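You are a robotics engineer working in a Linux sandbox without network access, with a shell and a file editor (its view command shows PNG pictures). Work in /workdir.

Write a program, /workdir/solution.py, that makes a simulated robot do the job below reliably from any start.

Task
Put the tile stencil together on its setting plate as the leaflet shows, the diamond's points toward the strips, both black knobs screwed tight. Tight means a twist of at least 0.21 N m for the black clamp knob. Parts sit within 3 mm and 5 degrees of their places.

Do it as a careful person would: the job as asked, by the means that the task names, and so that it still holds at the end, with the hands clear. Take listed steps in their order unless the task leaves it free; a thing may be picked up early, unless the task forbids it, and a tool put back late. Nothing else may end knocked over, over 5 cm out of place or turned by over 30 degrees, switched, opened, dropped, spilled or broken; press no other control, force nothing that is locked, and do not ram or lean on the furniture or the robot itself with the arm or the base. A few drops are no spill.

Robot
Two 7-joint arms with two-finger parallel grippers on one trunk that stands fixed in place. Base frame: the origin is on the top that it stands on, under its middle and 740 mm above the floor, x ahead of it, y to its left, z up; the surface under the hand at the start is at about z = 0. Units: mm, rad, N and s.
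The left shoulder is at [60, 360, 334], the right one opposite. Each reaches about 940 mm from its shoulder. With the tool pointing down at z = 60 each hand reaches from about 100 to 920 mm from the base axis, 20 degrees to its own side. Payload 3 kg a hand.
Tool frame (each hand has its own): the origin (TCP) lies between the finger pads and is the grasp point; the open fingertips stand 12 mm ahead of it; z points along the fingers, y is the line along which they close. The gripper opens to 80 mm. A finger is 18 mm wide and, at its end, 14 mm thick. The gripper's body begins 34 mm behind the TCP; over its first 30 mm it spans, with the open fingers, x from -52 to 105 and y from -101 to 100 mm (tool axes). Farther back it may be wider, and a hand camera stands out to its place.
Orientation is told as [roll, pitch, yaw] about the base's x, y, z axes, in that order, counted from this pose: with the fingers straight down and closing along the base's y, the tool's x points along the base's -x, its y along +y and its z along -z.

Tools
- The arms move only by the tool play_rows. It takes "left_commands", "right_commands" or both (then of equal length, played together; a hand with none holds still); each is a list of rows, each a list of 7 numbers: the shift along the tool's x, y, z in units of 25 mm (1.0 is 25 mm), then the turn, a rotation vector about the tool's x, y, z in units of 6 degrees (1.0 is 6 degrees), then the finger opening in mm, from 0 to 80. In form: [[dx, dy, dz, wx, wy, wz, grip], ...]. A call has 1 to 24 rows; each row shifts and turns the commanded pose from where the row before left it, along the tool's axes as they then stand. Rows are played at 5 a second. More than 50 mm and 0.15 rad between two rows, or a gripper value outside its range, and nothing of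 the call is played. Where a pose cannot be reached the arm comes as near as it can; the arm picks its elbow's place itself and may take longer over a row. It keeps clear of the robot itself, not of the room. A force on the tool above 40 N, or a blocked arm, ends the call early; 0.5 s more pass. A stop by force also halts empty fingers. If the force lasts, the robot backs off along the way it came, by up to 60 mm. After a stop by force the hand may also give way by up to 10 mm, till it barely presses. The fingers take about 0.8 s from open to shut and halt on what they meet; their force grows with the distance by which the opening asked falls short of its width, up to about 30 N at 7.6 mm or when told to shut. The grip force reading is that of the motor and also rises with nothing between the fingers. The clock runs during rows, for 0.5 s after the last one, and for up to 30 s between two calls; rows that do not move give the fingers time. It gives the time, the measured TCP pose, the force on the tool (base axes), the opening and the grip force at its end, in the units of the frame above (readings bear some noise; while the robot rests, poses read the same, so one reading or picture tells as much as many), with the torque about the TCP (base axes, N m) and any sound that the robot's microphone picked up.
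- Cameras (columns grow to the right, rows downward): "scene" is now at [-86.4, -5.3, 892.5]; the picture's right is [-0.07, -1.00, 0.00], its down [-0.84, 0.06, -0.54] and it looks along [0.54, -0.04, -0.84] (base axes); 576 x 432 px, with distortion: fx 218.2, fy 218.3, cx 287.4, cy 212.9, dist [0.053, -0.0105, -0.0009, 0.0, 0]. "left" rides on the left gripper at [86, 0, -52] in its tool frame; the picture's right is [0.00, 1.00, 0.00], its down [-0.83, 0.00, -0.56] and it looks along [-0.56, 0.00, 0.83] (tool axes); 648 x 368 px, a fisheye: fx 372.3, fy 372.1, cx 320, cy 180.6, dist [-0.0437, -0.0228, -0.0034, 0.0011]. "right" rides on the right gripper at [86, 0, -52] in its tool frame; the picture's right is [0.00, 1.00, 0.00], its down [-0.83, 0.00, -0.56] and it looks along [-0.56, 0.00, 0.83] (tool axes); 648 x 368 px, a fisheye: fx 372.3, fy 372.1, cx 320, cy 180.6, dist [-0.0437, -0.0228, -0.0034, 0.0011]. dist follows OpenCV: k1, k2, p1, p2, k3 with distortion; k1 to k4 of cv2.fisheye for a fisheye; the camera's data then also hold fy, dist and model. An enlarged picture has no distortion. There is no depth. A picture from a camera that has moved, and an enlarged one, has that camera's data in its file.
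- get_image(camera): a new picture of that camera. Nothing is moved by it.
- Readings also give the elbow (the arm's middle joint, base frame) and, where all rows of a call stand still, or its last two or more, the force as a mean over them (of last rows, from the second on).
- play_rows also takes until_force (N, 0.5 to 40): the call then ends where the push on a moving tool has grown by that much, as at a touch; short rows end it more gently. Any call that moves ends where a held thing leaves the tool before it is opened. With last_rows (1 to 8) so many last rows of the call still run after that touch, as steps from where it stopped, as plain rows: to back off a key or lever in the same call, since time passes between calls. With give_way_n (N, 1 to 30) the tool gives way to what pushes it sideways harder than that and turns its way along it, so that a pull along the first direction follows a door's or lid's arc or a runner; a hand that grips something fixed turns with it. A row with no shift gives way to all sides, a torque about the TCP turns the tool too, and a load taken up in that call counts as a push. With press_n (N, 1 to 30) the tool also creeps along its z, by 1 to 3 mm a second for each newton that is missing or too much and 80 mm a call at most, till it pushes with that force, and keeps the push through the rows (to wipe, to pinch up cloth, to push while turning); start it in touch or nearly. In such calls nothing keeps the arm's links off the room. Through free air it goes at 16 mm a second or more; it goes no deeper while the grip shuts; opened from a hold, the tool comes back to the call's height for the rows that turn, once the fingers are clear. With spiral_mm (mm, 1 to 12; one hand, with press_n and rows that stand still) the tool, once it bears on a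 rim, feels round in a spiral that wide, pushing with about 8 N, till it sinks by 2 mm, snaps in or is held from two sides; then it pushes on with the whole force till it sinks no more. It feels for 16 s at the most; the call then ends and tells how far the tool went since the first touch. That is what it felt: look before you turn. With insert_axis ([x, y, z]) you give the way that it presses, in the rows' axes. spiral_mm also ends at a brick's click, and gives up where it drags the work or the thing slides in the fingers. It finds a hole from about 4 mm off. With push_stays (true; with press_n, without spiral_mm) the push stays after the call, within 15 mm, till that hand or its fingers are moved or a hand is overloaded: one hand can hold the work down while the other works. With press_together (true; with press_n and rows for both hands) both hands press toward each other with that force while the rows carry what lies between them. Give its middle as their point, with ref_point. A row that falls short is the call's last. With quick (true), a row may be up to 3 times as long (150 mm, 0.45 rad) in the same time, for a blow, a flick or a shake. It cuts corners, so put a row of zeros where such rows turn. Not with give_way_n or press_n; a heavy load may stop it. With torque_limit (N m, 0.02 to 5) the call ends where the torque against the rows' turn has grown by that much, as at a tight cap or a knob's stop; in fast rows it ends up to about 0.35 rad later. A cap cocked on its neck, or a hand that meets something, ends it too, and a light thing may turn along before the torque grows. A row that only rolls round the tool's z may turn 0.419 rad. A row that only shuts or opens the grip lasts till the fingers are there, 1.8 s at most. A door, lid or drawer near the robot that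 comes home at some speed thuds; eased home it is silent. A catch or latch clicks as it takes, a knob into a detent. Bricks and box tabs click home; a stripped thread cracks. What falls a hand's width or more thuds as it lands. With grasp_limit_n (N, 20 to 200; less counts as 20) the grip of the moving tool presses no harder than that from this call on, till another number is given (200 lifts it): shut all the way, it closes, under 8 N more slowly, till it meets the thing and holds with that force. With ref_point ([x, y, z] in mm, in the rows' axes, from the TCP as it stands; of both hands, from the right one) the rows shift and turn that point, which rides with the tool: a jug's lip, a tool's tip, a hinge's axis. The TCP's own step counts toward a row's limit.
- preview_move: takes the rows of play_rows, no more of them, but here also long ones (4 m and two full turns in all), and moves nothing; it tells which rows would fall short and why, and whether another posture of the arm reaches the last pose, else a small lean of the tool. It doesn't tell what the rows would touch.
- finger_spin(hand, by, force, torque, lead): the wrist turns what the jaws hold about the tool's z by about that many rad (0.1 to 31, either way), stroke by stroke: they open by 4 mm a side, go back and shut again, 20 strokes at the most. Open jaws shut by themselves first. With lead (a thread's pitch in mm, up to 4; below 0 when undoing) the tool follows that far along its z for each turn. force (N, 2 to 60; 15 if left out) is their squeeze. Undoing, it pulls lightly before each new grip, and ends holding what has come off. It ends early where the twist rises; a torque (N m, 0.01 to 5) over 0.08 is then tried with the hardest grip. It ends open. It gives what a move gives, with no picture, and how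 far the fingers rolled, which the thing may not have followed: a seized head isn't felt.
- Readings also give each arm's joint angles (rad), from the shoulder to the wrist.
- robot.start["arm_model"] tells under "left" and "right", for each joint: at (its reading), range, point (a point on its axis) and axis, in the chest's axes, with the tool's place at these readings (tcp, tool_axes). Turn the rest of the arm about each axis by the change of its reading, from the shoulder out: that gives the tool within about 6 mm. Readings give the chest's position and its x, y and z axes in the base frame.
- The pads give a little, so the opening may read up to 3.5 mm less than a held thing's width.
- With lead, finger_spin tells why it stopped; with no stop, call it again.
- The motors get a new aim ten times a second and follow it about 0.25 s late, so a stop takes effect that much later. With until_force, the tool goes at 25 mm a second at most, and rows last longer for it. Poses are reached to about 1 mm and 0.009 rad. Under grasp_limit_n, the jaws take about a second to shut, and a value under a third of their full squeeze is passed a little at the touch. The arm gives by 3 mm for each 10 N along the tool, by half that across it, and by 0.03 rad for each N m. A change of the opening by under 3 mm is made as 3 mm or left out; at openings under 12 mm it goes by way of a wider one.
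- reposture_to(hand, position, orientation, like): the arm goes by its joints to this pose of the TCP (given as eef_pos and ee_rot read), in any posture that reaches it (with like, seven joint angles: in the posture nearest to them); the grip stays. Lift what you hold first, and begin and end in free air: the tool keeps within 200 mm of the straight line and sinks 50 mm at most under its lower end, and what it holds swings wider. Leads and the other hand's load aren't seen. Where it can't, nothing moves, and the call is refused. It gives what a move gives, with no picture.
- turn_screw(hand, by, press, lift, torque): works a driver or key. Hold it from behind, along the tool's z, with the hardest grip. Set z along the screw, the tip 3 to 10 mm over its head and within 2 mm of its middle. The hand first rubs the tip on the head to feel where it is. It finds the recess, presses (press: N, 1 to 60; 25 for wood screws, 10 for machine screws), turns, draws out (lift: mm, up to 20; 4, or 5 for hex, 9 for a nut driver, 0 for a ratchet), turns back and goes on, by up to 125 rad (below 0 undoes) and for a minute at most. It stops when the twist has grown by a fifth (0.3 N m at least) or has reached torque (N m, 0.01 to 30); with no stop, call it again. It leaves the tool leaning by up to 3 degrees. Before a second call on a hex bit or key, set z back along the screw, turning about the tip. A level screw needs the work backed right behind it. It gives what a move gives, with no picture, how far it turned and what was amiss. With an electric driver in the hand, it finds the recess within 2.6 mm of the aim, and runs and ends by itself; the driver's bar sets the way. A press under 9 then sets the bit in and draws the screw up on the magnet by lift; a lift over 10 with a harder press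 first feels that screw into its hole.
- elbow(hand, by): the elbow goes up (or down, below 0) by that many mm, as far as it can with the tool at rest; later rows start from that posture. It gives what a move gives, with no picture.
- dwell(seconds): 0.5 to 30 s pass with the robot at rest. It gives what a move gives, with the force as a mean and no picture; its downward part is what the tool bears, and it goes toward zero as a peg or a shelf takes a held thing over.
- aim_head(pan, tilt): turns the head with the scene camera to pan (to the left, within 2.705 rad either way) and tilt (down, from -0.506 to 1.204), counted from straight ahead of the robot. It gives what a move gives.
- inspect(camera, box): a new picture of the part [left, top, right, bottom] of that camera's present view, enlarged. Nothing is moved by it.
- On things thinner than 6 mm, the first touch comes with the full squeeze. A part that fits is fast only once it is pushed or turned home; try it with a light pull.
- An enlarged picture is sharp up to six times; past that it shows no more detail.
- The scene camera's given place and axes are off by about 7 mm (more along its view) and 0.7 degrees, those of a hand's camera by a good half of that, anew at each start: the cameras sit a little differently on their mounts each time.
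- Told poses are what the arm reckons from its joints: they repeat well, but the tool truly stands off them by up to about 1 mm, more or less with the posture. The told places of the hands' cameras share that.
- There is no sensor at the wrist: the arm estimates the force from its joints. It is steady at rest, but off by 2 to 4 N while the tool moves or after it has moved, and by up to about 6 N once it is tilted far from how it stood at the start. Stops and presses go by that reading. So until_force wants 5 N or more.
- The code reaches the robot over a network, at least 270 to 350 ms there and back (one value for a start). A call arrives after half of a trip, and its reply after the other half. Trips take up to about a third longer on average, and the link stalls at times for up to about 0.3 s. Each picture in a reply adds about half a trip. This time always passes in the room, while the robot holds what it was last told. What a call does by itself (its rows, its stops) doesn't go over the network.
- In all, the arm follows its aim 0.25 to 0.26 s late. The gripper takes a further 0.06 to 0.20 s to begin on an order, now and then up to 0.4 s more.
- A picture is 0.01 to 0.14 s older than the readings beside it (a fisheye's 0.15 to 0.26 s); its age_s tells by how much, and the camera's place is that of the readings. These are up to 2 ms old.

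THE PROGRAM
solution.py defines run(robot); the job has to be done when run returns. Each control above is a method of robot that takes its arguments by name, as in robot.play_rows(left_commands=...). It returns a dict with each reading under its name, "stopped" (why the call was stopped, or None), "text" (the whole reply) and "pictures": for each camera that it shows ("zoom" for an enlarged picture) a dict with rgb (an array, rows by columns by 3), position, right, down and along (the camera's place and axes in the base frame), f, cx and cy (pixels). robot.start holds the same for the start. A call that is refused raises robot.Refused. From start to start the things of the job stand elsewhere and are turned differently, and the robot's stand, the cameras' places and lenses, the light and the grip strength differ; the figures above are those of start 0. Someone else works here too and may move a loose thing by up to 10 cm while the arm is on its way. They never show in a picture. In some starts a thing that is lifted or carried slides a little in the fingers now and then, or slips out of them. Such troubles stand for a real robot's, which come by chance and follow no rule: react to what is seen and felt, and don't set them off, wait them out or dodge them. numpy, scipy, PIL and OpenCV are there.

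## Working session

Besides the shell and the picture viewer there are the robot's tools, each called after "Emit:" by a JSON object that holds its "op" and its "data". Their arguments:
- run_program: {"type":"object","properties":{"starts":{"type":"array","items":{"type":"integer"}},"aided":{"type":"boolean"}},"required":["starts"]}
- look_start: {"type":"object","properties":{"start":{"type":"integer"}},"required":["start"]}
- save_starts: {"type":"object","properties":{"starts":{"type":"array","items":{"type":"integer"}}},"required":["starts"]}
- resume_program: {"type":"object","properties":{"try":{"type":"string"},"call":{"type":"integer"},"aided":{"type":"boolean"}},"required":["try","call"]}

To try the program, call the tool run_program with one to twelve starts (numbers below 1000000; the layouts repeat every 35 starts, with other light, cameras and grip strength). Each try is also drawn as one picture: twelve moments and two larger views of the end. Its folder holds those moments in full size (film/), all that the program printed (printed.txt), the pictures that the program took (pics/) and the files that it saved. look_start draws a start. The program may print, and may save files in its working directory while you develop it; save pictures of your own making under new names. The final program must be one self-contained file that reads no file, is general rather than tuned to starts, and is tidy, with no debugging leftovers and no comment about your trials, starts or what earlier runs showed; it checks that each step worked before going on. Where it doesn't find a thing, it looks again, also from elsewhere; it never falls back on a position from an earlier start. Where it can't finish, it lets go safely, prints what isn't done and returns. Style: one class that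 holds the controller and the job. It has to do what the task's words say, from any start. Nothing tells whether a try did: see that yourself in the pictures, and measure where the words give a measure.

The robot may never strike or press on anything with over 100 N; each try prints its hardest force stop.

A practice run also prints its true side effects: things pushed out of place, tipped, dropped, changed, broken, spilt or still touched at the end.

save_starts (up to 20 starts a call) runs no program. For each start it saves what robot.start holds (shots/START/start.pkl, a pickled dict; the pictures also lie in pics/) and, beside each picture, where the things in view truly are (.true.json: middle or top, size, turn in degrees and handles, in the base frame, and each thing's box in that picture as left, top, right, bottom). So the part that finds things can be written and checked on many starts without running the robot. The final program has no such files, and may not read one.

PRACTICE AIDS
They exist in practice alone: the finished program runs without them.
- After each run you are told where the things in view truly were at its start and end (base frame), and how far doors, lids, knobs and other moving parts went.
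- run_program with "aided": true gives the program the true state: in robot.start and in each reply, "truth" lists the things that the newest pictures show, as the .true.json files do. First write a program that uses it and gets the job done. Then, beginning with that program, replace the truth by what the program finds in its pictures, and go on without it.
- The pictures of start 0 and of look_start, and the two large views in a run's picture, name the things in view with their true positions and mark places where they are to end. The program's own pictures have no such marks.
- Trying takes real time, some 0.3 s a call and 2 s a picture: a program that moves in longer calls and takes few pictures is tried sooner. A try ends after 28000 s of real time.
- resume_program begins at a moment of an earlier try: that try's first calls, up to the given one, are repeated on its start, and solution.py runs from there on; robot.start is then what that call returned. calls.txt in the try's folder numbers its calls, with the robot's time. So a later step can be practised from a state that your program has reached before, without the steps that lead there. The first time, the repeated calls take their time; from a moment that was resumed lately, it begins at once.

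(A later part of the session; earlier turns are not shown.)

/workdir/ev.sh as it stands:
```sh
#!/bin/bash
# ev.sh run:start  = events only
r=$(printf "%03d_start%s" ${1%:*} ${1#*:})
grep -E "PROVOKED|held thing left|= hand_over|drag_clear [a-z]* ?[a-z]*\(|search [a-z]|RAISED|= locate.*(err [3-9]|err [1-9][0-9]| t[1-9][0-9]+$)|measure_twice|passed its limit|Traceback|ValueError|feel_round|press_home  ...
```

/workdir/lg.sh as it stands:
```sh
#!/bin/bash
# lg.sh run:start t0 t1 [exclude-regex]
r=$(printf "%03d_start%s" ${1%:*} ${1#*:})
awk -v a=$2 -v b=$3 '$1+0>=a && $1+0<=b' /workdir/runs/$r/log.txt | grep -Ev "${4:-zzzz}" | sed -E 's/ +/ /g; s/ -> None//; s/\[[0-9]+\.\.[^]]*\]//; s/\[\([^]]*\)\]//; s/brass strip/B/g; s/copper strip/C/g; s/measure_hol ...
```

Emit:
{"op": "run_program", "data": {"starts": [126,127,128,129,140,141,142,143,144,145,146,147]}}

```text
start 126: the program ran to its end; ended at 3516 s after 1338 calls; force stops 0; side effects: none; picture: runs/034_start126/film.png
truly, at the start (base frame, mm): setting plate middle [353.0, 50.0, 19.0], turned -90.0 degrees; stencil frame middle [428.0, -215.0, 31.0], turned -90.0 degrees; brass strip middle [248.0, 315.0, 23.0], turned -90.0 degrees; copper strip middle [303.0, 315.0, 23.0], turned -90.0 degrees; brass strip middle [413.0, 315.0, 23.0], turned -90.0 degrees; copper strip middle [358.0, 315.0, 23.0], turned -90.0 degrees; brass ring middle [303.0, -120.0, 23.0], turned -90.0 degrees; brass ring middle [303.0, -192.0, 23.0], turned -90.0 degrees; brass ring middle [231.0, -120.0, 23.0], turned -90.0 degrees; brass ring middle [166.0, -118.0, 11.0], turned -124.0 degrees; copper diamond middle [285.0, -307.0, 23.0], turned -6.0 degrees; stencil handle middle [548.0, 330.0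, 34.0], turned -170.0 degrees; black clamp knob middle [169.0, -241.0, 10.0], turned 30.0 degrees; black clamp knob middle [221.0, -229.0, 22.0], turned 143.0 degrees; stencil leaflet middle [637.0, 23.0, 133.0], turned -89.0 degrees; stencil ware board middle [353.0, 50.0, 10.0], turned -90.0 degrees
truly, at the end (base frame, mm): setting plate middle [353.0, 50.0, 19.0], turned -90.0 degrees; stencil frame middle [353.0, 50.0, 37.0], turned -91.0 degrees; brass strip middle [377.0, 50.0, 29.0], turned -90.0 degrees; copper strip middle [353.0, 26.0, 29.0], turned 0.0 degrees; brass strip middle [329.0, 50.0, 29.0], turned -90.0 degrees; copper strip middle [353.0, 74.0, 29.0], turned 0.0 degrees; brass ring middle [305.0, 99.0, 29.0], turned 52.0 degrees; brass ring middle [401.0, 99.0, 29.0], turned -111.0 degrees; brass ring middle [304.0, 2.0, 29.0], turned -125.0 degrees; brass ring middle [401.0, 3.0, 29.0], turned -99.0 degrees; copper diamond middle [353.0, 51.0, 29.0], turned 44.0 degrees; stencil handle middle [353.0, 50.0, 65.0], turned -90.0 degrees; black clamp knob middle [352.0, -38.0, 53.0], turned 176.0 degrees; black clamp knob middle [354.0, 138.0, 53.0], turned -109.0 degrees
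Setback: the knob is not where it was
Setback: the knob is not where it was
Setback: the knob is not where it was
Setback: the knob is not where it was
Setback: the knob is not where it was
Setback: the knob is not where it was
Setback: the knob is not where it was
Setback: the knob is not where it was
Setback: the knob is not where it was
Setback: the knob is not where it was
Setback: the knob is not where it was
Setback: the knob is not where it was
Setback: the knob is not where it was
Setback: the knob is not where it was
Setback: the knob is not where it was
Setback: the knob is not where it was
Setback: the knob is not where it was
Setback: the knob is not where it was
Setback: the knob is not where it was
Setback: the knob is not where it was
Setback: the knob is not where it was
Setback: the knob is not where it was
Setback: the knob is not where it was
Setback: the knob is not where it was
Setback: the knob is not where it was
Setback: the knob is not where it was
Setback: the knob is not where it was
Setback: the knob is not where it was
Setback: the knob is not where it was
Setback: the knob is not where it was
Setback: the knob is not where it was
Setback: the knob is not where it was
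Setback: the knob is not where it was
Setback: the knob is not where it was
Setback: the knob is not where it was
Setback: the knob is not where it was
Setback: the knob is not where it was
Setback: the knob is not where it was
Setback: the right arm did not get through: stopped in row 11 (left hand): the arm was blocked (arm near the other arm); the commanded pose is now the measured one
Setback: the knob is not where it was
Setback: the knob is not where it was
Setback: the knob is not where it was
Setback: the knob is not where it was
Setback: the knob is not where it was
Setback: the knob is not where it was
Setback: the knob is not where it was
Setback: the knob is not where it was
Setback: the knob is not where it was
Setback: the knob is not where it was
Setback: the knob is not where it was
Setback: the knob is not where it was
Setback: the knob is not where it was
Setback: the knob is not where it was
Setback: the knob is not where it was
Setback: the knob is not where it was
Setback: the knob is not where it was
Setback: the knob is not where it was
Setback: the knob is not where it was

start 127: the program ran to its end; ended at 1228 s after 511 calls; force stops 0; side effects: none; picture: runs/034_start127/film.png
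truly, at the start (base frame, mm): setting plate middle [355.0, 192.0, 19.0], turned -168.0 degrees; stencil frame middle [460.0, -212.0, 31.0], turned 153.0 degrees; brass strip middle [248.0, 415.0, 23.0], turned -90.0 degrees; copper strip middle [303.0, 415.0, 23.0], turned -90.0 degrees; brass strip middle [413.0, 415.0, 23.0], turned -90.0 degrees; copper strip middle [358.0, 415.0, 23.0], turned -90.0 degrees; brass ring middle [271.0, -26.0, 23.0], turned 169.0 degrees; brass ring middle [303.0, -92.0, 23.0], turned -90.0 degrees; brass ring middle [179.0, 29.0, 20.0], turned -100.0 degrees; brass ring middle [169.0, -80.0, 17.0], turned -1.0 degrees; copper diamond middle [302.0, -163.0, 23.0], turned 69.0 degrees; stencil handle middle [525.0, 436.0, 36.0], turned -150.0 degrees; black clamp knob middle [236.0, -266.0, 22.0], turned -34.0 degrees; black clamp knob middle [208.0, -180.0, 22.0], turned 42.0 degrees; stencil leaflet middle [635.0, 150.0, 133.0], turned -90.0 degrees; stencil ware board middle [353.0, 150.0, 10.0], turned -90.0 degrees
truly, at the end (base frame, mm): setting plate middle [355.0, 192.0, 19.0], turned -169.0 degrees; stencil frame middle [355.0, 192.0, 37.0], turned -79.0 degrees; brass strip middle [379.0, 196.0, 29.0], turned 101.0 degrees; copper strip middle [360.0, 168.0, 29.0], turned -169.0 degrees; brass strip middle [332.0, 187.0, 29.0], turned -79.0 degrees; copper strip middle [350.0, 215.0, 29.0], turned -169.0 degrees; brass ring middle [393.0, 248.0, 29.0], turned -166.0 degrees; brass ring middle [317.0, 134.0, 29.0], turned -116.0 degrees; brass ring middle [299.0, 229.0, 29.0], turned -105.0 degrees; brass ring middle [412.0, 153.0, 29.0], turned 12.0 degrees; copper diamond middle [356.0, 191.0, 29.0], turned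 -33.0 degrees; stencil handle middle [355.0, 191.0, 65.0], turned -79.0 degrees; black clamp knob middle [372.0, 105.0, 53.0], turned 102.0 degrees; black clamp knob middle [338.0, 278.0, 53.0], turned 85.0 degrees
Setback: the right arm did not get through: stopped in row 21 (right hand): the held thing left the tool; the commanded pose is now the measured one
Setback: the left arm did not get through: stopped in row 14 (left hand): the held thing left the tool; the commanded pose is now the measured one
Setback: the fingers missed the knob

start 128: the program ran to its end; ended at 1351 s after 494 calls; force stops 2, the hardest at 72 N; side effects: none; picture: runs/034_start128/film.png
truly, at the start (base frame, mm): setting plate middle [337.0, 161.0, 19.0], turned 71.0 degrees; stencil frame middle [464.0, -185.0, 31.0], turned -93.0 degrees; brass strip middle [248.0, 415.0, 23.0], turned -90.0 degrees; copper strip middle [303.0, 415.0, 23.0], turned -90.0 degrees; brass strip middle [413.0, 415.0, 23.0], turned -90.0 degrees; copper strip middle [358.0, 415.0, 23.0], turned -90.0 degrees; brass ring middle [303.0, -20.0, 23.0], turned -90.0 degrees; brass ring middle [303.0, -92.0, 23.0], turned -90.0 degrees; brass ring middle [158.0, -40.0, 11.0], turned 33.0 degrees; brass ring middle [169.0, -113.0, 17.0], turned -17.0 degrees; copper diamond middle [303.0, -165.0, 23.0], turned -62.0 degrees; stencil handle middle [476.0, 480.0, 37.0], turned -111.0 degrees; black clamp knob middle [245.0, -281.0, 13.0], turned 97.0 degrees; black clamp knob middle [221.0, -217.0, 22.0], turned 80.0 degrees; stencil leaflet middle [647.0, 166.0, 133.0], turned -90.0 degrees; stencil ware board middle [353.0, 150.0, 10.0], turned -90.0 degrees
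truly, at the end (base frame, mm): setting plate middle [337.0, 162.0, 19.0], turned 70.0 degrees; stencil frame middle [337.0, 162.0, 37.0], turned -110.0 degrees; brass strip middle [360.0, 154.0, 29.0], turned 70.0 degrees; copper strip middle [329.0, 139.0, 29.0], turned 160.0 degrees; brass strip middle [315.0, 170.0, 29.0], turned 70.0 degrees; copper strip middle [345.0, 184.0, 29.0], turned -20.0 degrees; brass ring middle [276.0, 133.0, 29.0], turned -136.0 degrees; brass ring middle [399.0, 191.0, 29.0], turned -73.0 degrees; brass ring middle [366.0, 100.0, 29.0], turned -161.0 degrees; brass ring middle [308.0, 224.0, 29.0], turned -34.0 degrees; copper diamond middle [337.0, 162.0, 29.0], turned -65.0 degrees; stencil handle middle [337.0, 162.0, 65.0], turned -110.0 degrees; black clamp knob middle [307.0, 79.0, 53.0], turned -176.0 degrees; black clamp knob middle [367.0, 245.0, 53.0], turned 27.0 degrees
Setback: the right arm did not get through: stopped in row 16 (right hand): the force on the tool passed its limit at 72 N (the readings are from after the stop); the commanded pose is now the measured one
Setback: the right arm did not get through: stopped in row 2 (right hand): the force on the tool passed its limit at 40 N (the readings are from after the stop); the commanded pose is now the measured one
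Setback: the right arm did not get through: stopped in row 7 (right hand): the held thing left the tool; the commanded pose is now the measured one

start 129: the program ran to its end; ended at 1168 s after 459 calls; force stops 0; side effects: none; picture: runs/034_start129/film.png
truly, at the start (base frame, mm): setting plate middle [383.0, 128.0, 19.0], turned -2.0 degrees; stencil frame middle [459.0, -180.0, 31.0], turned 179.0 degrees; brass strip middle [248.0, 415.0, 23.0], turned -90.0 degrees; copper strip middle [303.0, 415.0, 23.0], turned -90.0 degrees; brass strip middle [413.0, 415.0, 23.0], turned -90.0 degrees; copper strip middle [358.0, 415.0, 23.0], turned -90.0 degrees; brass ring middle [303.0, -20.0, 23.0], turned -90.0 degrees; brass ring middle [135.0, -80.0, 11.0], turned -125.0 degrees; brass ring middle [208.0, -16.0, 23.0], turned 165.0 degrees; brass ring middle [298.0, -101.0, 23.0], turned 141.0 degrees; copper diamond middle [137.0, -185.0, 11.0], turned -62.0 degrees; stencil handle middle [478.0, 415.0, 37.0], turned -90.0 degrees; black clamp knob middle [168.0, -236.0, 13.0], turned -99.0 degrees; black clamp knob middle [310.0, -258.0, 22.0], turned 102.0 degrees; stencil leaflet middle [637.0, 166.0, 133.0], turned -90.0 degrees; stencil ware board middle [353.0, 150.0, 10.0], turned -90.0 degrees
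truly, at the end (base frame, mm): setting plate middle [382.0, 128.0, 19.0], turned -2.0 degrees; stencil frame middle [382.0, 128.0, 37.0], turned -92.0 degrees; brass strip middle [406.0, 127.0, 29.0], turned 88.0 degrees; copper strip middle [382.0, 104.0, 29.0], turned 178.0 degrees; brass strip middle [358.0, 129.0, 29.0], turned -92.0 degrees; copper strip middle [383.0, 152.0, 29.0], turned -2.0 degrees; brass ring middle [333.0, 82.0, 29.0], turned -41.0 degrees; brass ring middle [429.0, 79.0, 29.0], turned 117.0 degrees; brass ring middle [432.0, 175.0, 29.0], turned 156.0 degrees; brass ring middle [335.0, 178.0, 29.0], turned 134.0 degrees; copper diamond middle [382.0, 129.0, 29.0], turned -47.0 degrees; stencil handle middle [382.0, 128.0, 65.0], turned -92.0 degrees; black clamp knob middle [379.0, 40.0, 53.0], turned -108.0 degrees; black clamp knob middle [385.0, 216.0, 53.0], turned 86.0 degrees

start 140: the program ran to its end; ended at 1086 s after 446 calls; force stops 0; side effects: none; picture: runs/034_start140/film.png
truly, at the start (base frame, mm): setting plate middle [385.0, 156.0, 19.0], turned -10.0 degrees; stencil frame middle [460.0, -216.0, 30.0], turned -12.0 degrees; brass strip middle [248.0, 415.0, 23.0], turned -90.0 degrees; copper strip middle [303.0, 415.0, 23.0], turned -90.0 degrees; brass strip middle [413.0, 415.0, 23.0], turned -90.0 degrees; copper strip middle [358.0, 415.0, 23.0], turned -90.0 degrees; brass ring middle [239.0, -85.0, 23.0], turned -23.0 degrees; brass ring middle [303.0, -92.0, 23.0], turned -90.0 degrees; brass ring middle [249.0, -20.0, 23.0], turned -94.0 degrees; brass ring middle [159.0, -33.0, 11.0], turned 54.0 degrees; copper diamond middle [165.0, -142.0, 17.0], turned 44.0 degrees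; stencil handle middle [559.0, 431.0, 33.0], turned 18.0 degrees; black clamp knob middle [184.0, -279.0, 11.0], turned -112.0 degrees; black clamp knob middle [242.0, -170.0, 22.0], turned -172.0 degrees; stencil leaflet middle [639.0, 156.0, 133.0], turned -92.0 degrees; stencil ware board middle [353.0, 150.0, 10.0], turned -90.0 degrees
truly, at the end (base frame, mm): setting plate middle [385.0, 156.0, 19.0], turned -10.0 degrees; stencil frame middle [385.0, 156.0, 37.0], turned 79.0 degrees; brass strip middle [408.0, 152.0, 29.0], turned 80.0 degrees; copper strip middle [380.0, 132.0, 29.0], turned 170.0 degrees; brass strip middle [361.0, 160.0, 29.0], turned -100.0 degrees; copper strip middle [389.0, 179.0, 29.0], turned -10.0 degrees; brass ring middle [441.0, 195.0, 29.0], turned 46.0 degrees; brass ring middle [346.0, 212.0, 29.0], turned -70.0 degrees; brass ring middle [329.0, 117.0, 29.0], turned -92.0 degrees; brass ring middle [423.0, 100.0, 29.0], turned -110.0 degrees; copper diamond middle [385.0, 156.0, 29.0], turned -55.0 degrees; stencil handle middle [385.0, 156.0, 65.0], turned 79.0 degrees; black clamp knob middle [368.0, 69.0, 53.0], turned 22.0 degrees; black clamp knob middle [401.0, 242.0, 53.0], turned 174.0 degrees

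start 141: the program ran to its end; ended at 1143 s after 439 calls; force stops 0; side effects: none; picture: runs/034_start141/film.png
truly, at the start (base frame, mm): setting plate middle [353.0, 150.0, 19.0], turned -90.0 degrees; stencil frame middle [475.0, -187.0, 31.0], turned 156.0 degrees; brass strip middle [248.0, 415.0, 23.0], turned -90.0 degrees; copper strip middle [303.0, 415.0, 23.0], turned -90.0 degrees; brass strip middle [413.0, 415.0, 23.0], turned -90.0 degrees; copper strip middle [358.0, 415.0, 23.0], turned -90.0 degrees; brass ring middle [267.0, -26.0, 23.0], turned -5.0 degrees; brass ring middle [303.0, -92.0, 23.0], turned -90.0 degrees; brass ring middle [204.0, 3.0, 23.0], turned 77.0 degrees; brass ring middle [231.0, -92.0, 23.0], turned -90.0 degrees; copper diamond middle [291.0, -157.0, 23.0], turned -78.0 degrees; stencil handle middle [478.0, 415.0, 37.0], turned -90.0 degrees; black clamp knob middle [161.0, -200.0, 10.0], turned -77.0 degrees; black clamp knob middle [191.0, -261.0, 22.0], turned 102.0 degrees; stencil leaflet middle [636.0, 157.0, 133.0], turned -91.0 degrees; stencil ware board middle [353.0, 150.0, 10.0], turned -90.0 degrees
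truly, at the end (base frame, mm): setting plate middle [354.0, 148.0, 19.0], turned -90.0 degrees; stencil frame middle [354.0, 148.0, 37.0], turned -90.0 degrees; brass strip middle [378.0, 148.0, 29.0], turned 90.0 degrees; copper strip middle [354.0, 124.0, 29.0], turned 180.0 degrees; brass strip middle [330.0, 148.0, 29.0], turned -90.0 degrees; copper strip middle [354.0, 172.0, 29.0], turned 0.0 degrees; brass ring middle [402.0, 197.0, 29.0], turned 52.0 degrees; brass ring middle [402.0, 100.0, 29.0], turned -46.0 degrees; brass ring middle [305.0, 196.0, 29.0], turned 51.0 degrees; brass ring middle [306.0, 100.0, 29.0], turned -79.0 degrees; copper diamond middle [353.0, 148.0, 29.0], turned -45.0 degrees; stencil handle middle [353.0, 148.0, 65.0], turned -91.0 degrees; black clamp knob middle [353.0, 60.0, 53.0], turned 55.0 degrees; black clamp knob middle [354.0, 236.0, 53.0], turned 7.0 degrees
Setback: the fingers met something on the way to the ring

start 142: the program ran to its end; ended at 1201 s after 484 calls; force stops 0; side effects: none; picture: runs/034_start142/film.png
truly, at the start (base frame, mm): setting plate middle [353.0, 100.0, 19.0], turned -90.0 degrees; stencil frame middle [437.0, -283.0, 31.0], turned -88.0 degrees; brass strip middle [248.0, 365.0, 23.0], turned -90.0 degrees; copper strip middle [303.0, 365.0, 23.0], turned -90.0 degrees; brass strip middle [413.0, 365.0, 23.0], turned -90.0 degrees; copper strip middle [358.0, 365.0, 23.0], turned -90.0 degrees; brass ring middle [303.0, -70.0, 23.0], turned -90.0 degrees; brass ring middle [164.0, -121.0, 11.0], turned 65.0 degrees; brass ring middle [131.0, -44.0, 11.0], turned -59.0 degrees; brass ring middle [252.0, -165.0, 23.0], turned 77.0 degrees; copper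 diamond middle [265.0, -314.0, 23.0], turned -3.0 degrees; stencil handle middle [478.0, 365.0, 37.0], turned -90.0 degrees; black clamp knob middle [309.0, -126.0, 22.0], turned -178.0 degrees; black clamp knob middle [142.0, -212.0, 10.0], turned 20.0 degrees; stencil leaflet middle [637.0, 116.0, 133.0], turned -89.0 degrees; stencil ware board middle [353.0, 100.0, 10.0], turned -90.0 degrees
truly, at the end (base frame, mm): setting plate middle [353.0, 100.0, 19.0], turned -90.0 degrees; stencil frame middle [353.0, 100.0, 37.0], turned -91.0 degrees; brass strip middle [377.0, 100.0, 29.0], turned 90.0 degrees; copper strip middle [353.0, 124.0, 29.0], turned 180.0 degrees; brass strip middle [329.0, 100.0, 29.0], turned -90.0 degrees; copper strip middle [353.0, 76.0, 29.0], turned 180.0 degrees; brass ring middle [305.0, 149.0, 29.0], turned -54.0 degrees; brass ring middle [401.0, 52.0, 29.0], turned 76.0 degrees; brass ring middle [401.0, 149.0, 29.0], turned 166.0 degrees; brass ring middle [304.0, 53.0, 29.0], turned 52.0 degrees; copper diamond middle [354.0, 101.0, 29.0], turned 45.0 degrees; stencil handle middle [353.0, 100.0, 65.0], turned 89.0 degrees; black clamp knob middle [354.0, 188.0, 53.0], turned -50.0 degrees; black clamp knob middle [352.0, 12.0, 53.0], turned 116.0 degrees
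Setback: the fingers met something on the way to the brass strip

start 143: the program ran to its end; ended at 1303 s after 520 calls; force stops 0; side effects: none; picture: runs/034_start143/film.png
truly, at the start (base frame, mm): setting plate middle [353.0, 100.0, 19.0], turned -90.0 degrees; stencil frame middle [386.0, -319.0, 31.0], turned 97.0 degrees; brass strip middle [248.0, 365.0, 23.0], turned -90.0 degrees; copper strip middle [303.0, 365.0, 23.0], turned -90.0 degrees; brass strip middle [413.0, 365.0, 23.0], turned -90.0 degrees; copper strip middle [358.0, 365.0, 23.0], turned -90.0 degrees; brass ring middle [271.0, -49.0, 23.0], turned -146.0 degrees; brass ring middle [303.0, -142.0, 23.0], turned -90.0 degrees; brass ring middle [196.0, -41.0, 23.0], turned 173.0 degrees; brass ring middle [217.0, -149.0, 23.0], turned -47.0 degrees; copper diamond middle [249.0, -243.0, 23.0], turned 122.0 degrees; stencil handle middle [513.0, 441.0, 37.0], turned -92.0 degrees; black clamp knob middle [141.0, -239.0, 10.0], turned 94.0 degrees; black clamp knob middle [212.0, -304.0, 22.0], turned -123.0 degrees; stencil leaflet middle [643.0, 115.0, 133.0], turned -89.0 degrees; stencil ware board middle [353.0, 100.0, 10.0], turned -90.0 degrees
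truly, at the end (base frame, mm): setting plate middle [353.0, 100.0, 19.0], turned -90.0 degrees; stencil frame middle [353.0, 100.0, 37.0], turned 90.0 degrees; brass strip middle [329.0, 100.0, 29.0], turned 90.0 degrees; copper strip middle [353.0, 76.0, 29.0], turned 0.0 degrees; brass strip middle [377.0, 100.0, 29.0], turned -90.0 degrees; copper strip middle [353.0, 124.0, 29.0], turned 0.0 degrees; brass ring middle [401.0, 52.0, 29.0], turned 105.0 degrees; brass ring middle [402.0, 148.0, 29.0], turned -90.0 degrees; brass ring middle [304.0, 52.0, 29.0], turned 170.0 degrees; brass ring middle [305.0, 148.0, 29.0], turned -62.0 degrees; copper diamond middle [354.0, 101.0, 29.0], turned 45.0 degrees; stencil handle middle [353.0, 100.0, 65.0], turned 90.0 degrees; black clamp knob middle [353.0, 188.0, 53.0], turned 125.0 degrees; black clamp knob middle [353.0, 12.0, 53.0], turned 3.0 degrees
Setback: the right arm did not get through: stopped in row 5 (right hand): the held thing left the tool; the commanded pose is now the measured one
Setback: the left arm did not get through: stopped in row 6 (left hand): the held thing left the tool; the commanded pose is now the measured one

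start 144: the program ran to its end; ended at 1146 s after 452 calls; force stops 0; side effects: none; picture: runs/034_start144/film.png
truly, at the start (base frame, mm): setting plate middle [353.0, 150.0, 19.0], turned -90.0 degrees; stencil frame middle [434.0, -206.0, 31.0], turned 172.0 degrees; brass strip middle [248.0, 415.0, 23.0], turned -90.0 degrees; copper strip middle [303.0, 415.0, 23.0], turned -90.0 degrees; brass strip middle [413.0, 415.0, 23.0], turned -90.0 degrees; copper strip middle [358.0, 415.0, 23.0], turned -90.0 degrees; brass ring middle [299.0, 3.0, 23.0], turned -113.0 degrees; brass ring middle [272.0, -96.0, 23.0], turned 50.0 degrees; brass ring middle [178.0, -14.0, 19.0], turned -168.0 degrees; brass ring middle [171.0, -99.0, 18.0], turned -21.0 degrees; copper diamond middle [176.0, -178.0, 18.0], turned -86.0 degrees; stencil handle middle [559.0, 472.0, 25.0], turned -107.0 degrees; black clamp knob middle [262.0, -193.0, 22.0], turned -72.0 degrees; black clamp knob middle [158.0, -262.0, 10.0], turned -134.0 degrees; stencil leaflet middle [635.0, 150.0, 133.0], turned -90.0 degrees; stencil ware board middle [353.0, 150.0, 10.0], turned -90.0 degrees
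truly, at the end (base frame, mm): setting plate middle [353.0, 150.0, 19.0], turned -90.0 degrees; stencil frame middle [353.0, 150.0, 37.0], turned -91.0 degrees; brass strip middle [377.0, 150.0, 29.0], turned 90.0 degrees; copper strip middle [353.0, 126.0, 29.0], turned 180.0 degrees; brass strip middle [329.0, 151.0, 29.0], turned -90.0 degrees; copper strip middle [353.0, 174.0, 29.0], turned 0.0 degrees; brass ring middle [305.0, 103.0, 29.0], turned -105.0 degrees; brass ring middle [402.0, 199.0, 29.0], turned 95.0 degrees; brass ring middle [401.0, 103.0, 29.0], turned 174.0 degrees; brass ring middle [306.0, 198.0, 29.0], turned -49.0 degrees; copper diamond middle [353.0, 151.0, 29.0], turned -135.0 degrees; stencil handle middle [353.0, 151.0, 65.0], turned -91.0 degrees; black clamp knob middle [354.0, 238.0, 53.0], turned -96.0 degrees; black clamp knob middle [352.0, 62.0, 53.0], turned -24.0 degrees
Setback: the fingers missed the ring

start 145: the program ran to its end; ended at 1190 s after 493 calls; force stops 0; side effects: none; picture: runs/034_start145/film.png
truly, at the start (base frame, mm): setting plate middle [397.0, 19.0, 19.0], turned 11.0 degrees; stencil frame middle [428.0, -215.0, 31.0], turned -90.0 degrees; brass strip middle [248.0, 315.0, 23.0], turned -90.0 degrees; copper strip middle [303.0, 315.0, 23.0], turned -90.0 degrees; brass strip middle [413.0, 315.0, 23.0], turned -90.0 degrees; copper strip middle [358.0, 315.0, 23.0], turned -90.0 degrees; brass ring middle [232.0, -98.0, 23.0], turned 161.0 degrees; brass ring middle [227.0, -183.0, 23.0], turned -65.0 degrees; brass ring middle [153.0, -197.0, 11.0], turned -132.0 degrees; brass ring middle [143.0, -99.0, 11.0], turned -153.0 degrees; copper diamond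 middle [295.0, -265.0, 23.0], turned 150.0 degrees; stencil handle middle [475.0, 392.0, 37.0], turned 107.0 degrees; black clamp knob middle [171.0, -265.0, 10.0], turned 102.0 degrees; black clamp knob middle [218.0, -274.0, 22.0], turned 12.0 degrees; stencil leaflet middle [635.0, 50.0, 133.0], turned -90.0 degrees; stencil ware board middle [353.0, 50.0, 10.0], turned -90.0 degrees
truly, at the end (base frame, mm): setting plate middle [396.0, 19.0, 19.0], turned 11.0 degrees; stencil frame middle [397.0, 19.0, 37.0], turned -79.0 degrees; brass strip middle [420.0, 24.0, 29.0], turned -80.0 degrees; copper strip middle [392.0, 43.0, 29.0], turned 11.0 degrees; brass strip middle [373.0, 15.0, 29.0], turned -80.0 degrees; copper strip middle [401.0, -5.0, 29.0], turned -169.0 degrees; brass ring middle [340.0, 57.0, 29.0], turned 103.0 degrees; brass ring middle [359.0, -37.0, 29.0], turned -96.0 degrees; brass ring middle [453.0, -19.0, 29.0], turned 17.0 degrees; brass ring middle [435.0, 76.0, 29.0], turned -140.0 degrees; copper diamond middle [397.0, 19.0, 29.0], turned 56.0 degrees; stencil handle middle [396.0, 19.0, 65.0], turned 101.0 degrees; black clamp knob middle [413.0, -67.0, 53.0], turned -93.0 degrees; black clamp knob middle [380.0, 106.0, 53.0], turned 132.0 degrees
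Setback: the brass strip did not go home

start 146: the program ran to its end; ended at 1128 s after 426 calls; force stops 0; side effects: none; picture: runs/034_start146/film.png
truly, at the start (base frame, mm): setting plate middle [355.0, 162.0, 19.0], turned 83.0 degrees; stencil frame middle [412.0, -172.0, 31.0], turned 177.0 degrees; brass strip middle [248.0, 415.0, 23.0], turned -90.0 degrees; copper strip middle [303.0, 415.0, 23.0], turned -90.0 degrees; brass strip middle [413.0, 415.0, 23.0], turned -90.0 degrees; copper strip middle [358.0, 415.0, 23.0], turned -90.0 degrees; brass ring middle [303.0, -20.0, 23.0], turned -90.0 degrees; brass ring middle [178.0, -7.0, 19.0], turned 90.0 degrees; brass ring middle [145.0, -105.0, 11.0], turned -84.0 degrees; brass ring middle [236.0, -75.0, 23.0], turned 23.0 degrees; copper diamond middle [211.0, -143.0, 23.0], turned -81.0 degrees; stencil handle middle [545.0, 427.0, 34.0], turned -177.0 degrees; black clamp knob middle [132.0, -168.0, 10.0], turned 117.0 degrees; black clamp knob middle [266.0, -177.0, 22.0], turned 119.0 degrees; stencil leaflet middle [638.0, 150.0, 133.0], turned -88.0 degrees; stencil ware board middle [353.0, 150.0, 10.0], turned -90.0 degrees
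truly, at the end (base frame, mm): setting plate middle [353.0, 161.0, 19.0], turned 83.0 degrees; stencil frame middle [353.0, 161.0, 37.0], turned -97.0 degrees; brass strip middle [376.0, 158.0, 29.0], turned 83.0 degrees; copper strip middle [349.0, 137.0, 29.0], turned 173.0 degrees; brass strip middle [329.0, 164.0, 29.0], turned -97.0 degrees; copper strip middle [355.0, 185.0, 29.0], turned -7.0 degrees; brass ring middle [310.0, 215.0, 29.0], turned -70.0 degrees; brass ring middle [394.0, 108.0, 29.0], turned -112.0 degrees; brass ring middle [299.0, 119.0, 29.0], turned 44.0 degrees; brass ring middle [407.0, 203.0, 29.0], turned 65.0 degrees; copper diamond middle [352.0, 161.0, 29.0], turned -52.0 degrees; stencil handle middle [352.0, 160.0, 65.0], turned -97.0 degrees; black clamp knob middle [342.0, 74.0, 53.0], turned 150.0 degrees; black clamp knob middle [363.0, 248.0, 53.0], turned 111.0 degrees
Setback: the fingers missed the ring

start 147: the program ran to its end; ended at 1148 s after 466 calls; force stops 0; side effects: none; picture: runs/034_start147/film.png
truly, at the start (base frame, mm): setting plate middle [330.0, 61.0, 19.0], turned 11.0 degrees; stencil frame middle [430.0, -194.0, 31.0], turned -93.0 degrees; brass strip middle [248.0, 315.0, 23.0], turned -90.0 degrees; copper strip middle [303.0, 315.0, 23.0], turned -90.0 degrees; brass strip middle [413.0, 315.0, 23.0], turned -90.0 degrees; copper strip middle [358.0, 315.0, 23.0], turned -90.0 degrees; brass ring middle [293.0, -191.0, 23.0], turned -8.0 degrees; brass ring middle [140.0, -87.0, 11.0], turned -13.0 degrees; brass ring middle [166.0, -164.0, 11.0], turned 171.0 degrees; brass ring middle [231.0, -192.0, 23.0], turned -90.0 degrees; copper diamond middle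 [293.0, -253.0, 23.0], turned -90.0 degrees; stencil handle middle [478.0, 315.0, 37.0], turned -90.0 degrees; black clamp knob middle [208.0, -275.0, 22.0], turned -48.0 degrees; black clamp knob middle [278.0, -309.0, 22.0], turned 5.0 degrees; stencil leaflet middle [638.0, 32.0, 133.0], turned -92.0 degrees; stencil ware board middle [353.0, 50.0, 10.0], turned -90.0 degrees
truly, at the end (base frame, mm): setting plate middle [330.0, 61.0, 19.0], turned 11.0 degrees; stencil frame middle [330.0, 61.0, 37.0], turned -80.0 degrees; brass strip middle [353.0, 66.0, 29.0], turned -80.0 degrees; copper strip middle [325.0, 85.0, 29.0], turned -170.0 degrees; brass strip middle [306.0, 57.0, 29.0], turned -80.0 degrees; copper strip middle [334.0, 38.0, 29.0], turned -170.0 degrees; brass ring middle [368.0, 118.0, 29.0], turned -64.0 degrees; brass ring middle [274.0, 100.0, 29.0], turned -10.0 degrees; brass ring middle [386.0, 23.0, 29.0], turned -20.0 degrees; brass ring middle [292.0, 6.0, 29.0], turned -96.0 degrees; copper diamond middle [330.0, 62.0, 29.0], turned -125.0 degrees; stencil handle middle [329.0, 61.0, 65.0], turned 100.0 degrees; black clamp knob middle [345.0, -25.0, 53.0], turned 61.0 degrees; black clamp knob middle [314.0, 148.0, 53.0], turned 145.0 degrees
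```

```bash
cd /workdir; grep -n "passed its limit" runs/034_start128/log.txt | cut -c1-120; W=150 ./ev.sh 34:128
```

```text
324: 496.9     # 256 play_rows stopped in row 16 (right hand): the force on the tool passed its limit at 72 N (the readi
325: 501.3     travel RAISED RuntimeError('the right arm did not get through: stopped in row 16 (right hand): the force 
326: 501.3   examine RAISED RuntimeError('the right arm did not get through: stopped in row 16 (right hand): the force o
327: 501.3 install RAISED RuntimeError('the right arm did not get through: stopped in row 16 (right hand): the force on 
330: 501.3     # 258 play_rows stopped in row 2 (right hand): the force on the tool passed its limit at 40 N (the readin
331: 510.6     travel RAISED RuntimeError('the right arm did not get through: stopped in row 2 (right hand): the force o
332: 510.6   examine RAISED RuntimeError('the right arm did not get through: stopped in row 2 (right hand): the force on
333: 510.6 install RAISED RuntimeError('the right arm did not get through: stopped in row 2 (right hand): the force on t
 496 # 256  row 16 (right hand): the force on the tool passed its limit at 72 N (the readings are from after th | 
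 501 travel ('the right arm did not get through: stopped in row 16 (right hand): the force on the tool passed its limit at 72 N (the readings are from
 501 examine ('the right arm did not get through: stopped in row 16 (right hand): the force on the tool passed its limit at 72 N (the readings are fro
 501 # 258  row 2 (right hand): the force on the tool passed its limit at 40 N (the readings are from after the | 
 510 travel ('the right arm did not get through: stopped in row 2 (right hand): the force on the tool passed its limit at 40 N (the readings are from 
 510 examine ('the right arm did not get through: stopped in row 2 (right hand): the force on the tool passed its limit at 40 N (the readings are from
 560 # 278  row 7 (right hand): the held thing left the tool
 562 take ('the right arm did not get through: stopped in row 7 (right hand): the held thing left the tool
```

```bash
cd /workdir; W=130 ./ev.sh 34:126 | head -30; grep -n "take_stock" runs/034_start126/log.txt | sed -E 's/.*^([0-9]+: *[0-9.]+).*/\1/' | grep -o -E "^[0-9]+: *[0-9.]+|knob\([^)]*\)" | tr '\n' ' ' | cut -c1-1500
```

```text
 641 search knob
 680 measure_twice score 0.29 (385,13,49 y-92 t70)
 680 locate ('the knob is not where it was')
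 697 measure_twice score 0.28 (392,137,8 y-3 t59)
 697 locate ('the knob is not where it was')
 718 measure_twice score 0.34 (314,118,57 y88 t66)
 718 locate ('the knob is not where it was')
 737 measure_twice score 0.37 (377,101,37 y-86 t126)
 737 locate ('the knob is not where it was')
 777 measure_twice score 0.35 (378,0,29 y-89 t64)
 777 locate ('the knob is not where it was')
 798 measure_twice score 0.44 (377,95,26 y-90 t62)
 819 measure_twice score 0.45 (328,97,26 y91 t63)
 859 measure_twice score 0.26 (325,93,29 y91 t72)
 859 locate ('the knob is not where it was')
 859 search knob
 903 measure_twice score 0.42 (376,9,37 y-96 t122)
 918 measure_twice score 0.25 (326,103,32 y99 t62)
 918 locate ('the knob is not where it was')
 935 measure_twice score 0.32 (355,106,45 y87 t100)
 935 locate ('the knob is not where it was')
 951 measure_twice score 0.31 (381,104,35 y-88 t78)
 951 locate ('the knob is not where it was')
 987 measure_twice score 0.32 (414,62,-0 y-60 t15)
 987 locate ('the knob is not where it was')
1004 measure_twice score 0.32 (350,95,32 y-90 t95)
1004 locate ('the knob is not where it was')
1108 measure_twice score 0.43 (324,0,26 y92 t80)
1148 measure_twice score 0.35 (383,12,43 y-91 t70)
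1148 locate ('the knob is not where it was')
34: 130.3 512: 655.4 610: 877.4 737:1164.9 754:1229.6 838:1415.4 855:1480.2 993:1793.0 1010:1857.0 1086:2037.1 1103:2101.7 1194:2272.8 1211:2336.9 1309:2546.8 1326:2612.2 1399:2788.0 1416:2852.1 
```

```bash
cd /workdir; W=260 ./lg.sh 34:128 478 530
```

```text
 496.9 # 256 play_rows stopped in row 16 (right hand): the force on the tool passed its limit at 72 N (the readings are from after th | 
 501.3 travel RAISED RuntimeError('the right arm did not get through: stopped in row 16 (right hand): the force on the tool passed its limit at 72 N (the readings are from after the stop); the commanded pose is now the measured one')
 501.3 examine RAISED RuntimeError('the right arm did not get through: stopped in row 16 (right hand): the force on the tool passed its limit at 72 N (the readings are from after the stop); the commanded pose is now the measured one')
 501.3 install RAISED RuntimeError('the right arm did not get through: stopped in row 16 (right hand): the force on the tool passed its limit at 72 N (the readings are from after the stop); the commanded pose is now the measured one')
 501.3 install ring 
 501.3 examine ring 
 501.3 # 258 play_rows stopped in row 2 (right hand): the force on the tool passed its limit at 40 N (the readings are from after the | 
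 510.6 travel RAISED RuntimeError('the right arm did not get through: stopped in row 2 (right hand): the force on the tool passed its limit at 40 N (the readings are from after the stop); the commanded pose is now the measured one')
 510.6 examine RAISED RuntimeError('the right arm did not get through: stopped in row 2 (right hand): the force on the tool passed its limit at 40 N (the readings are from after the stop); the commanded pose is now the measured one')
 510.6 install RAISED RuntimeError('the right arm did not get through: stopped in row 2 (right hand): the force on the tool passed its limit at 40 N (the readings are from after the stop); the commanded pose is now the measured one')
 510.6 survey 
 522.3 take_stock view board(352.8,150.7,-0.0 y-0.1 t0.0); plate(337.0,161.9,12.3 y-19.4 t0.2); leaflet(551.7,167.3,0.7 y0.2 t0.7); frame(337.0,160.7,18.5 y70.4 t0.0); B(314.4,168.8,18.5 y-109.6 t0.0); B(359.6,152.7,18.5 y70.4 t0.0); C(345.1,183.4,18.5 y-19.6 
 522.3 install ring 
 522.3 examine ring 
```

```bash
cd /workdir; grep "take_stock" runs/034_start126/log.txt | head -3 | cut -c1-900; W=200 ./lg.sh 34:126 2852 2990 "travel|reposture" | head -40
```

```text
 130.3    take_stock view -> None board(353.7,50.3,0.0 y0.0 t0.0); plate(352.9,49.7,12.0 y0.1 t0.0); leaflet(542.7,21.0,0.8 y1.4 t1.2); frame(428.2,-215.0,12.5 y90.1 t0.4); handle(548.6,331.2,7.9 y10.2 t5.2); brass strip(248.3,315.0,12.3 y-89.9 t0.3); brass strip(413.4,314.9,12.5 y90.2 t0.4); copper strip(303.2,314.7,12.7 y-89.7 t0.5); copper strip(358.4,315.0,12.4 y-89.8 t0.2); ring(165.9,-118.1,0.2 y65.7 t0.4); ring(230.9,-120.0,12.3 y134.1 t0.7); ring(303.0,-120.0,12.3 y139.7 t0.6); ring(303.1,-192.0,12.1 y124.5 t0.5); diamond(285.1,-307.0,12.1 y-6.3 t0.4) [13.9s]
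 655.4        take_stock view -> None board(353.7,50.3,0.0 y0.0 t0.0); plate(352.8,49.7,12.6 y0.0 t0.1); leaflet(542.7,21.0,0.8 y1.4 t1.2); frame(352.5,49.8,18.8 y89.8 t0.1); handle(352.5,49.9,40.8 y89.8 t0.1); brass strip(376.5,49.8,18.8 y-90.2 t0.1); brass strip(328.5,49.9,18.8 y89.8 t0.1); copper strip(352.4,25.8,18.8 y-0.2 t0.1); copper strip(352.6,73.8,18.7 y-0.2 t0.1); ring(400.6,1.5,18.8 y59.8 t0.1); ring(304.1,1.7,18.9 y119.8 t0.1); ring(304.4,98.2,18.7 y-45.2 t0.1); ring(400.9,98.0,18.7 y29.8 t0.1); diamond(352.5,49.8,18.8 y44.8 t0.1); holder(248.3,315.0,12.3 y-89.9 t0.3); holder(413.4,314.9,12.5 y90.2 t0.4); holder(303.2,314.7,12.7 y-89.7 t0.5); holder(358.4,315.0,12.4 y-89.8 t0.2); knob(333.8,11.7,18.9 y179.2 t61.0); knob(333.6,91.3,19.1 y179.6 t62.4) [4.9s]
 877.4        take_stock view -> None board(353.7,50.3,0.0 y0.0 t0.0); plate(352.8,49.7,12.6 y0.0 t0.1); leaflet(542.7,21.0,0.8 y1.4 t1.2); frame(352.5,49.8,18.8 y89.8 t0.1); handle(352.5,49.9,40.8 y89.8 t0.1); brass strip(376.5,49.8,18.8 y-90.2 t0.1); brass strip(328.5,49.9,18.8 y89.8 t0.1); copper strip(352.4,25.8,18.8 y-0.2 t0.1); copper strip(352.6,73.8,18.7 y-0.2 t0.1); ring(400.6,1.5,18.8 y59.8 t0.1); ring(304.1,1.7,18.9 y119.8 t0.1); ring(304.4,98.2,18.7 y-45.2 t0.1); ring(400.9,98.0,18.7 y29.8 t0.1); diamond(352.5,49.8,18.8 y44.8 t0.1); holder(248.3,315.0,12.3 y-89.9 t0.3); holder(413.4,314.9,12.5 y90.2 t0.4); holder(303.2,314.7,12.7 y-89.7 t0.5); holder(358.4,315.0,12.4 y-89.8 t0.2); knob(333.7,10.9,18.9 y179.3 t62.0); knob(333.6,91.3,19.0 y179.6 t62.4) [4.0s]
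2852.1 take_stock view board(353.7,50.3,0.0 y0.0 t0.0); plate(352.8,49.7,12.6 y0.0 t0.1); leaflet(542.7,21.0,0.8 y1.4 t1.2); frame(352.5,49.8,18.8 y89.8 t0.1); handle(352.5,49.9,40.8 y89.8 t0.1); B(37
2869.3 look left -> view265 call 1168 q[ 0.54 0.1 0.34 2.62 -0.08 0.44 0.06] F[-0.1, -1.5, 1.4] 
2869.3 locate knob(333.7,12.0,19.0 y179.5 t61.6) view265
2869.3 sightings knob(333.7,12.0,19.0 y179.5 t61.6) view265 25 ->  score 0.70 (325.6,7.6,31.2 y88.7 t69.8) sh0.62 
2874.9 look left -> view266 call 1171 q[ 0.39 0.1 0.47 2.58 -0.1 0.48 -1.56] F[-0.5, -1.2, -0.4] 
2874.9 sightings knob(325.6,7.6,31.2 y88.7 t69.8) view266 60 ->  score 0.53 (321.9,58.0,38.6 y-92.2 t52.1) sh0.41 [1.6s]
2874.9 measure_twice score 0.29 (389.2,19.4,61.0 y-87.0 t70.7)
2874.9 locate RAISED RuntimeError('the knob is not where it was')
2884.1 look left -> view267 call 1174 q[ 0.38 -0.05 0.39 2.81 0.05 0.37 -0.04] F[0.9, -2.8, -0.6] 
2884.1 locate knob(333.6,91.3,19.0 y179.5 t62.5) view267
2884.1 sightings knob(333.6,91.3,19.0 y179.5 t62.5) view267 25 ->  score 0.65 (326.2,100.7,30.0 y177.6 t66.6) sh0.58 
2890.0 look left -> view268 call 1177 q[ 0.45 -0.07 0.27 2.8 0.04 0.42 -1.68] F[0.4, -2.0, 1.6] 
2890.0 sightings knob(326.2,100.7,30.0 y177.6 t66.6) view268 60 ->  score 0.32 (312.2,103.3,15.4 y-82.2 t15.8) sh0.41 [1.6s]
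2890.0 measure_twice score 0.27 (326.3,105.8,31.8 y99.4 t62.6)
2890.0 locate RAISED RuntimeError('the knob is not where it was')
2898.7 look left -> view269 call 1180 q[ 0.38 -0.3 0.48 2.81 0.24 0.61 -0.18] F[1.0, -2.1, 2.1] 
2902.8 look left -> view270 call 1183 q[ 0.34 -0.26 0.46 2.87 0.24 0.52 -0.17] F[-0.8, -3.2, 0.0] 
2902.8 locate knob(317.5,110.9,54.7 y179.9 t65.4) view270
2902.8 sightings knob(317.5,110.9,54.7 y179.9 t65.4) view270 25 ->  score 0.70 (317.3,112.4,53.0 y90.9 t62.5) sh0.73 
2908.4 look left -> view271 call 1186 q[ 0.53 -0.19 0.2 2.84 0.07 0.49 -1.69] F[0.1, -2.2, 0.6] 
2908.4 sightings knob(317.3,112.4,53.0 y90.9 t62.5) view271 60 ->  score 0.63 (358.3,111.5,56.8 y90.3 t96.8) sh0.74 [1.1s]
2908.4 measure_twice score 0.31 (355.6,106.8,45.8 y93.6 t100.9)
2908.4 locate RAISED RuntimeError('the knob is not where it was')
2917.0 look left -> view272 call 1189 q[ 0.39 -0.24 0.46 2.83 0.21 0.54 -0.15] F[1.0, -0.6, -0.3] 
2921.0 look left -> view273 call 1192 q[ 0.36 -0.24 0.44 2.88 0.21 0.5 -0.15] F[0.0, -1.2, 1.3] 
2921.0 locate knob(317.5,110.3,52.5 y-179.9 t62.7) view273
2921.0 sightings knob(317.5,110.3,52.5 y-179.9 t62.7) view273 25 ->  score 0.73 (316.6,112.8,53.5 y-170.3 t62.1) sh0.72 
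2926.6 look left -> view274 call 1195 q[ 0.56 -0.2 0.16 2.85 0.07 0.49 -1.69] F[-0.8, -2.4, 1.3] 
2926.6 sightings knob(316.6,112.8,53.5 y-170.3 t62.1) view274 60 ->  score 0.32 (381.3,100.9,29.2 y-97.5 t80.8) sh0.58 [1.7s]
2926.6 measure_twice score 0.28 (313.8,118.7,57.5 y-153.2 t66.3)
2926.6 locate RAISED RuntimeError('the knob is not where it was')
2952.9 look right -> view275 call 1204 q[ 0.86 -0.26 0.5 2.83 0.24 0.55 -0.18] F[0.0, 0.6, 0.6] 
2958.1 look right -> view276 call 1207 q[ 0.61 0.1 0.35 2.64 -0.08 0.41 0.06] F[-1.3, -0.3, -0.6] 
2958.1 locate knob(298.8,2.4,12.4 y-170.7 t54.8) view276
2958.1 sightings knob(298.8,2.4,12.4 y-170.7 t54.8) view276 25 ->  score 0.50 (324.7,-9.5,35.2 y83.9 t55.6) sh0.72 [1.4s]
2958.1 sightings knob(298.8,2.4,12.4 y-170.7 t54.8) view276 130 ->  score 0.66 (335.0,0.2,20.0 y88.7 t55.0) sh0.54 [1.6s]
2966.0 look right -> view277 call 1210 q[ 0.39 0.16 0.47 2.54 -0.16 0.46 -1.51] F[0.2, -0.7, -0.8] 
2966.0 sightings knob(335.0,0.2,20.0 y88.7 t55.0) view277 60 ->  score 0.56 (313.1,-2.7,14.8 y-86.4 t20.2) sh0.33 [1.5s]
2966.0 measure_twice score 0.30 (314.8,-3.4,16.4 y-79.6 t17.8)
2966.0 locate RAISED RuntimeError('the knob is not where it was')
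```

```bash
cd /workdir; sed -n 312,336p runs/034_start128/log.txt | cut -c1-230; sed -n 250,262p runs/034_start128/calls.txt | cut -c1-300; ls runs/034_start128 | grep -v look | head; cat t25.py; cat sc.py
```

```text
 458.3     = line_up  -> True  
 461.1      feel left (398.9,189.9,54.4 y175.4 t179.8) -> 0.68 at(398.9,189.9,54.4 y175.4 t179.8) F[-1.3, -1.2, -2.2] 
 461.1   = insert  -> True  
 463.0    set_grip left 55.80 -> 55.60  
 464.9   confirm ring(398.5,190.1,30.0 y39.8 t0.1) [24..(48.2,-48.2,0.0 y-15.0 t0.0)] left (398.9,189.9,54.4 y175.4 t179.8)
 466.8      travel left (398.8,189.6,129.4 y175.4 t179.8) -> True  
 466.8      look left -> view58 call 248 tool(398.4,188.7,129.3 y175.4 t179.6) q[ 0.19 -0.07  0.29  2.8   0.04  0.41  0.37] F[-0.8, -0.4, -1.4] 
 466.8      measure_base frame(336.8,160.9,18.5 y70.4 t0.1) view58 -> True frame(337.0,160.7,18.5 y70.4 t0.0) n1 met 0.70 col 0.85 sh 0.48 
 466.8      measure_in_seat ring(398.5,190.1,30.0 y39.8 t0.1) [24..(48.2,-48.2,0.0 y-15.0 t0.0)] view58 -> there True h-0.4 tw0.0 scores 0.70 0.75 0.75 0.74 0.28 0.23 sh0.83 
 466.8   = confirm  -> True  
 466.8 install ring [24..(-48.2,48.2,0.0 y-15.0 t0.0)]
 466.8   examine ring [24..(-48.2,48.2,0.0 y-15.0 t0.0)]
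 496.9     # 256 play_rows stopped in row 16 (right hand): the force on the tool passed its limit at 72 N (the readings are from after th |  
 501.3     travel RAISED RuntimeError('the right arm did not get through: stopped in row 16 (right hand): the force on the tool passed its limit at 72 N (the readings are from after the stop); the commanded pose is now the measure
 501.3   examine RAISED RuntimeError('the right arm did not get through: stopped in row 16 (right hand): the force on the tool passed its limit at 72 N (the readings are from after the stop); the commanded pose is now the measured
 501.3 install RAISED RuntimeError('the right arm did not get through: stopped in row 16 (right hand): the force on the tool passed its limit at 72 N (the readings are from after the stop); the commanded pose is now the measured o
 501.3 install ring [24..(-48.2,48.2,0.0 y-15.0 t0.0)]
 501.3   examine ring [24..(-48.2,48.2,0.0 y-15.0 t0.0)]
 501.3     # 258 play_rows stopped in row 2 (right hand): the force on the tool passed its limit at 40 N (the readings are from after the |  
 510.6     travel RAISED RuntimeError('the right arm did not get through: stopped in row 2 (right hand): the force on the tool passed its limit at 40 N (the readings are from after the stop); the commanded pose is now the measured
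 510.6   examine RAISED RuntimeError('the right arm did not get through: stopped in row 2 (right hand): the force on the tool passed its limit at 40 N (the readings are from after the stop); the commanded pose is now the measured 
 510.6 install RAISED RuntimeError('the right arm did not get through: stopped in row 2 (right hand): the force on the tool passed its limit at 40 N (the readings are from after the stop); the commanded pose is now the measured on
 510.6 survey 
 522.3    take_stock view -> None board(352.8,150.7,-0.0 y-0.1 t0.0); plate(337.0,161.9,12.3 y-19.4 t0.2); leaflet(551.7,167.3,0.7 y0.2 t0.7); frame(337.0,160.7,18.5 y70.4 t0.0); brass strip(314.4,168.8,18.5 y-109.6 t0.0); brass s
 522.3 install ring [24..(-48.2,48.2,0.0 y-15.0 t0.0)]
250 484.8 s play_rows
251 487.5 s reposture_to
252 490.8 s reposture_to
253 494.1 s reposture_to
254 496.9 s reposture_to
255 497.3 s preview_move
256 501.3 s play_rows
257 509.4 s preview_move
258 510.6 s play_rows
259 511.0 s preview_move
260 514.7 s play_rows
261 517.6 s reposture_to
262 520.9 s reposture_to
calls.txt
film
film.png
log.txt
pics
printed.txt
solution.py
from lk import *
ims=[]
for a in sys.argv[1:]:
    run,n=a.rsplit(':',1);d=load(run,int(n));c=colours_of(d.view)
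    ims.append(np.hstack([d.pic['rgb'][...,::-1],(np.dstack([c['black'],c['brass'],c['copper']])*255).astype(np.uint8)]))
cv2.imwrite('v/a.png',np.vstack(ims))
# offline scene views of a run
from lk import *
def pic(path):
    p=json.load(open(path+'.json'));p['rgb']=cv2.imread(path+'.png')[...,::-1].copy();return p
def scenes(run):
    z=sorted(f[:-5] for f in glob.glob(f'runs/{RUN(run)}/pics/*_zoom.json'))
    return [z[i:i+3] for i in range(0,len(z)-2,3)]
def fine(run,k=0,fix=np.eye(4)):
    tiles=[pic(p) for p in scenes(run)[k]];v=make_view(stitched(tiles),fix@camera_of(tiles[0]));v.wood=wood_tint(v,GROUND);return v
if __name__=='__main__':
    d=load('31:93',20);v=fine('31:93',0,d.scene_fix);c=colours_of(v)
    u=project(v,np.array([245.,-281,13])).astype(int);s=np.s_[max(0,u[1]-130):u[1]+130,u[0]-200:u[0]+130]
    cv2.imwrite('v/a.png',cv2.resize(np.hstack([v.rgb[...,::-1][s],(np.dstack([c['black'],c['brass'],c['copper']])*255)[s]]).astype(np.uint8),None,fx=2,fy=2))
    known=[t for t in d.T]
    for r in matches('knob',v,known,(245,-281,0),60)[:5]: print(r.score,r.pose is not None and (desc(r.pose),r.met,r.colour))
    for r in matches('knob',v,known,*TABLE)[:5]: print(r.score,r.pose is not None and (desc(r.pose),r.met,r.colour))
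```

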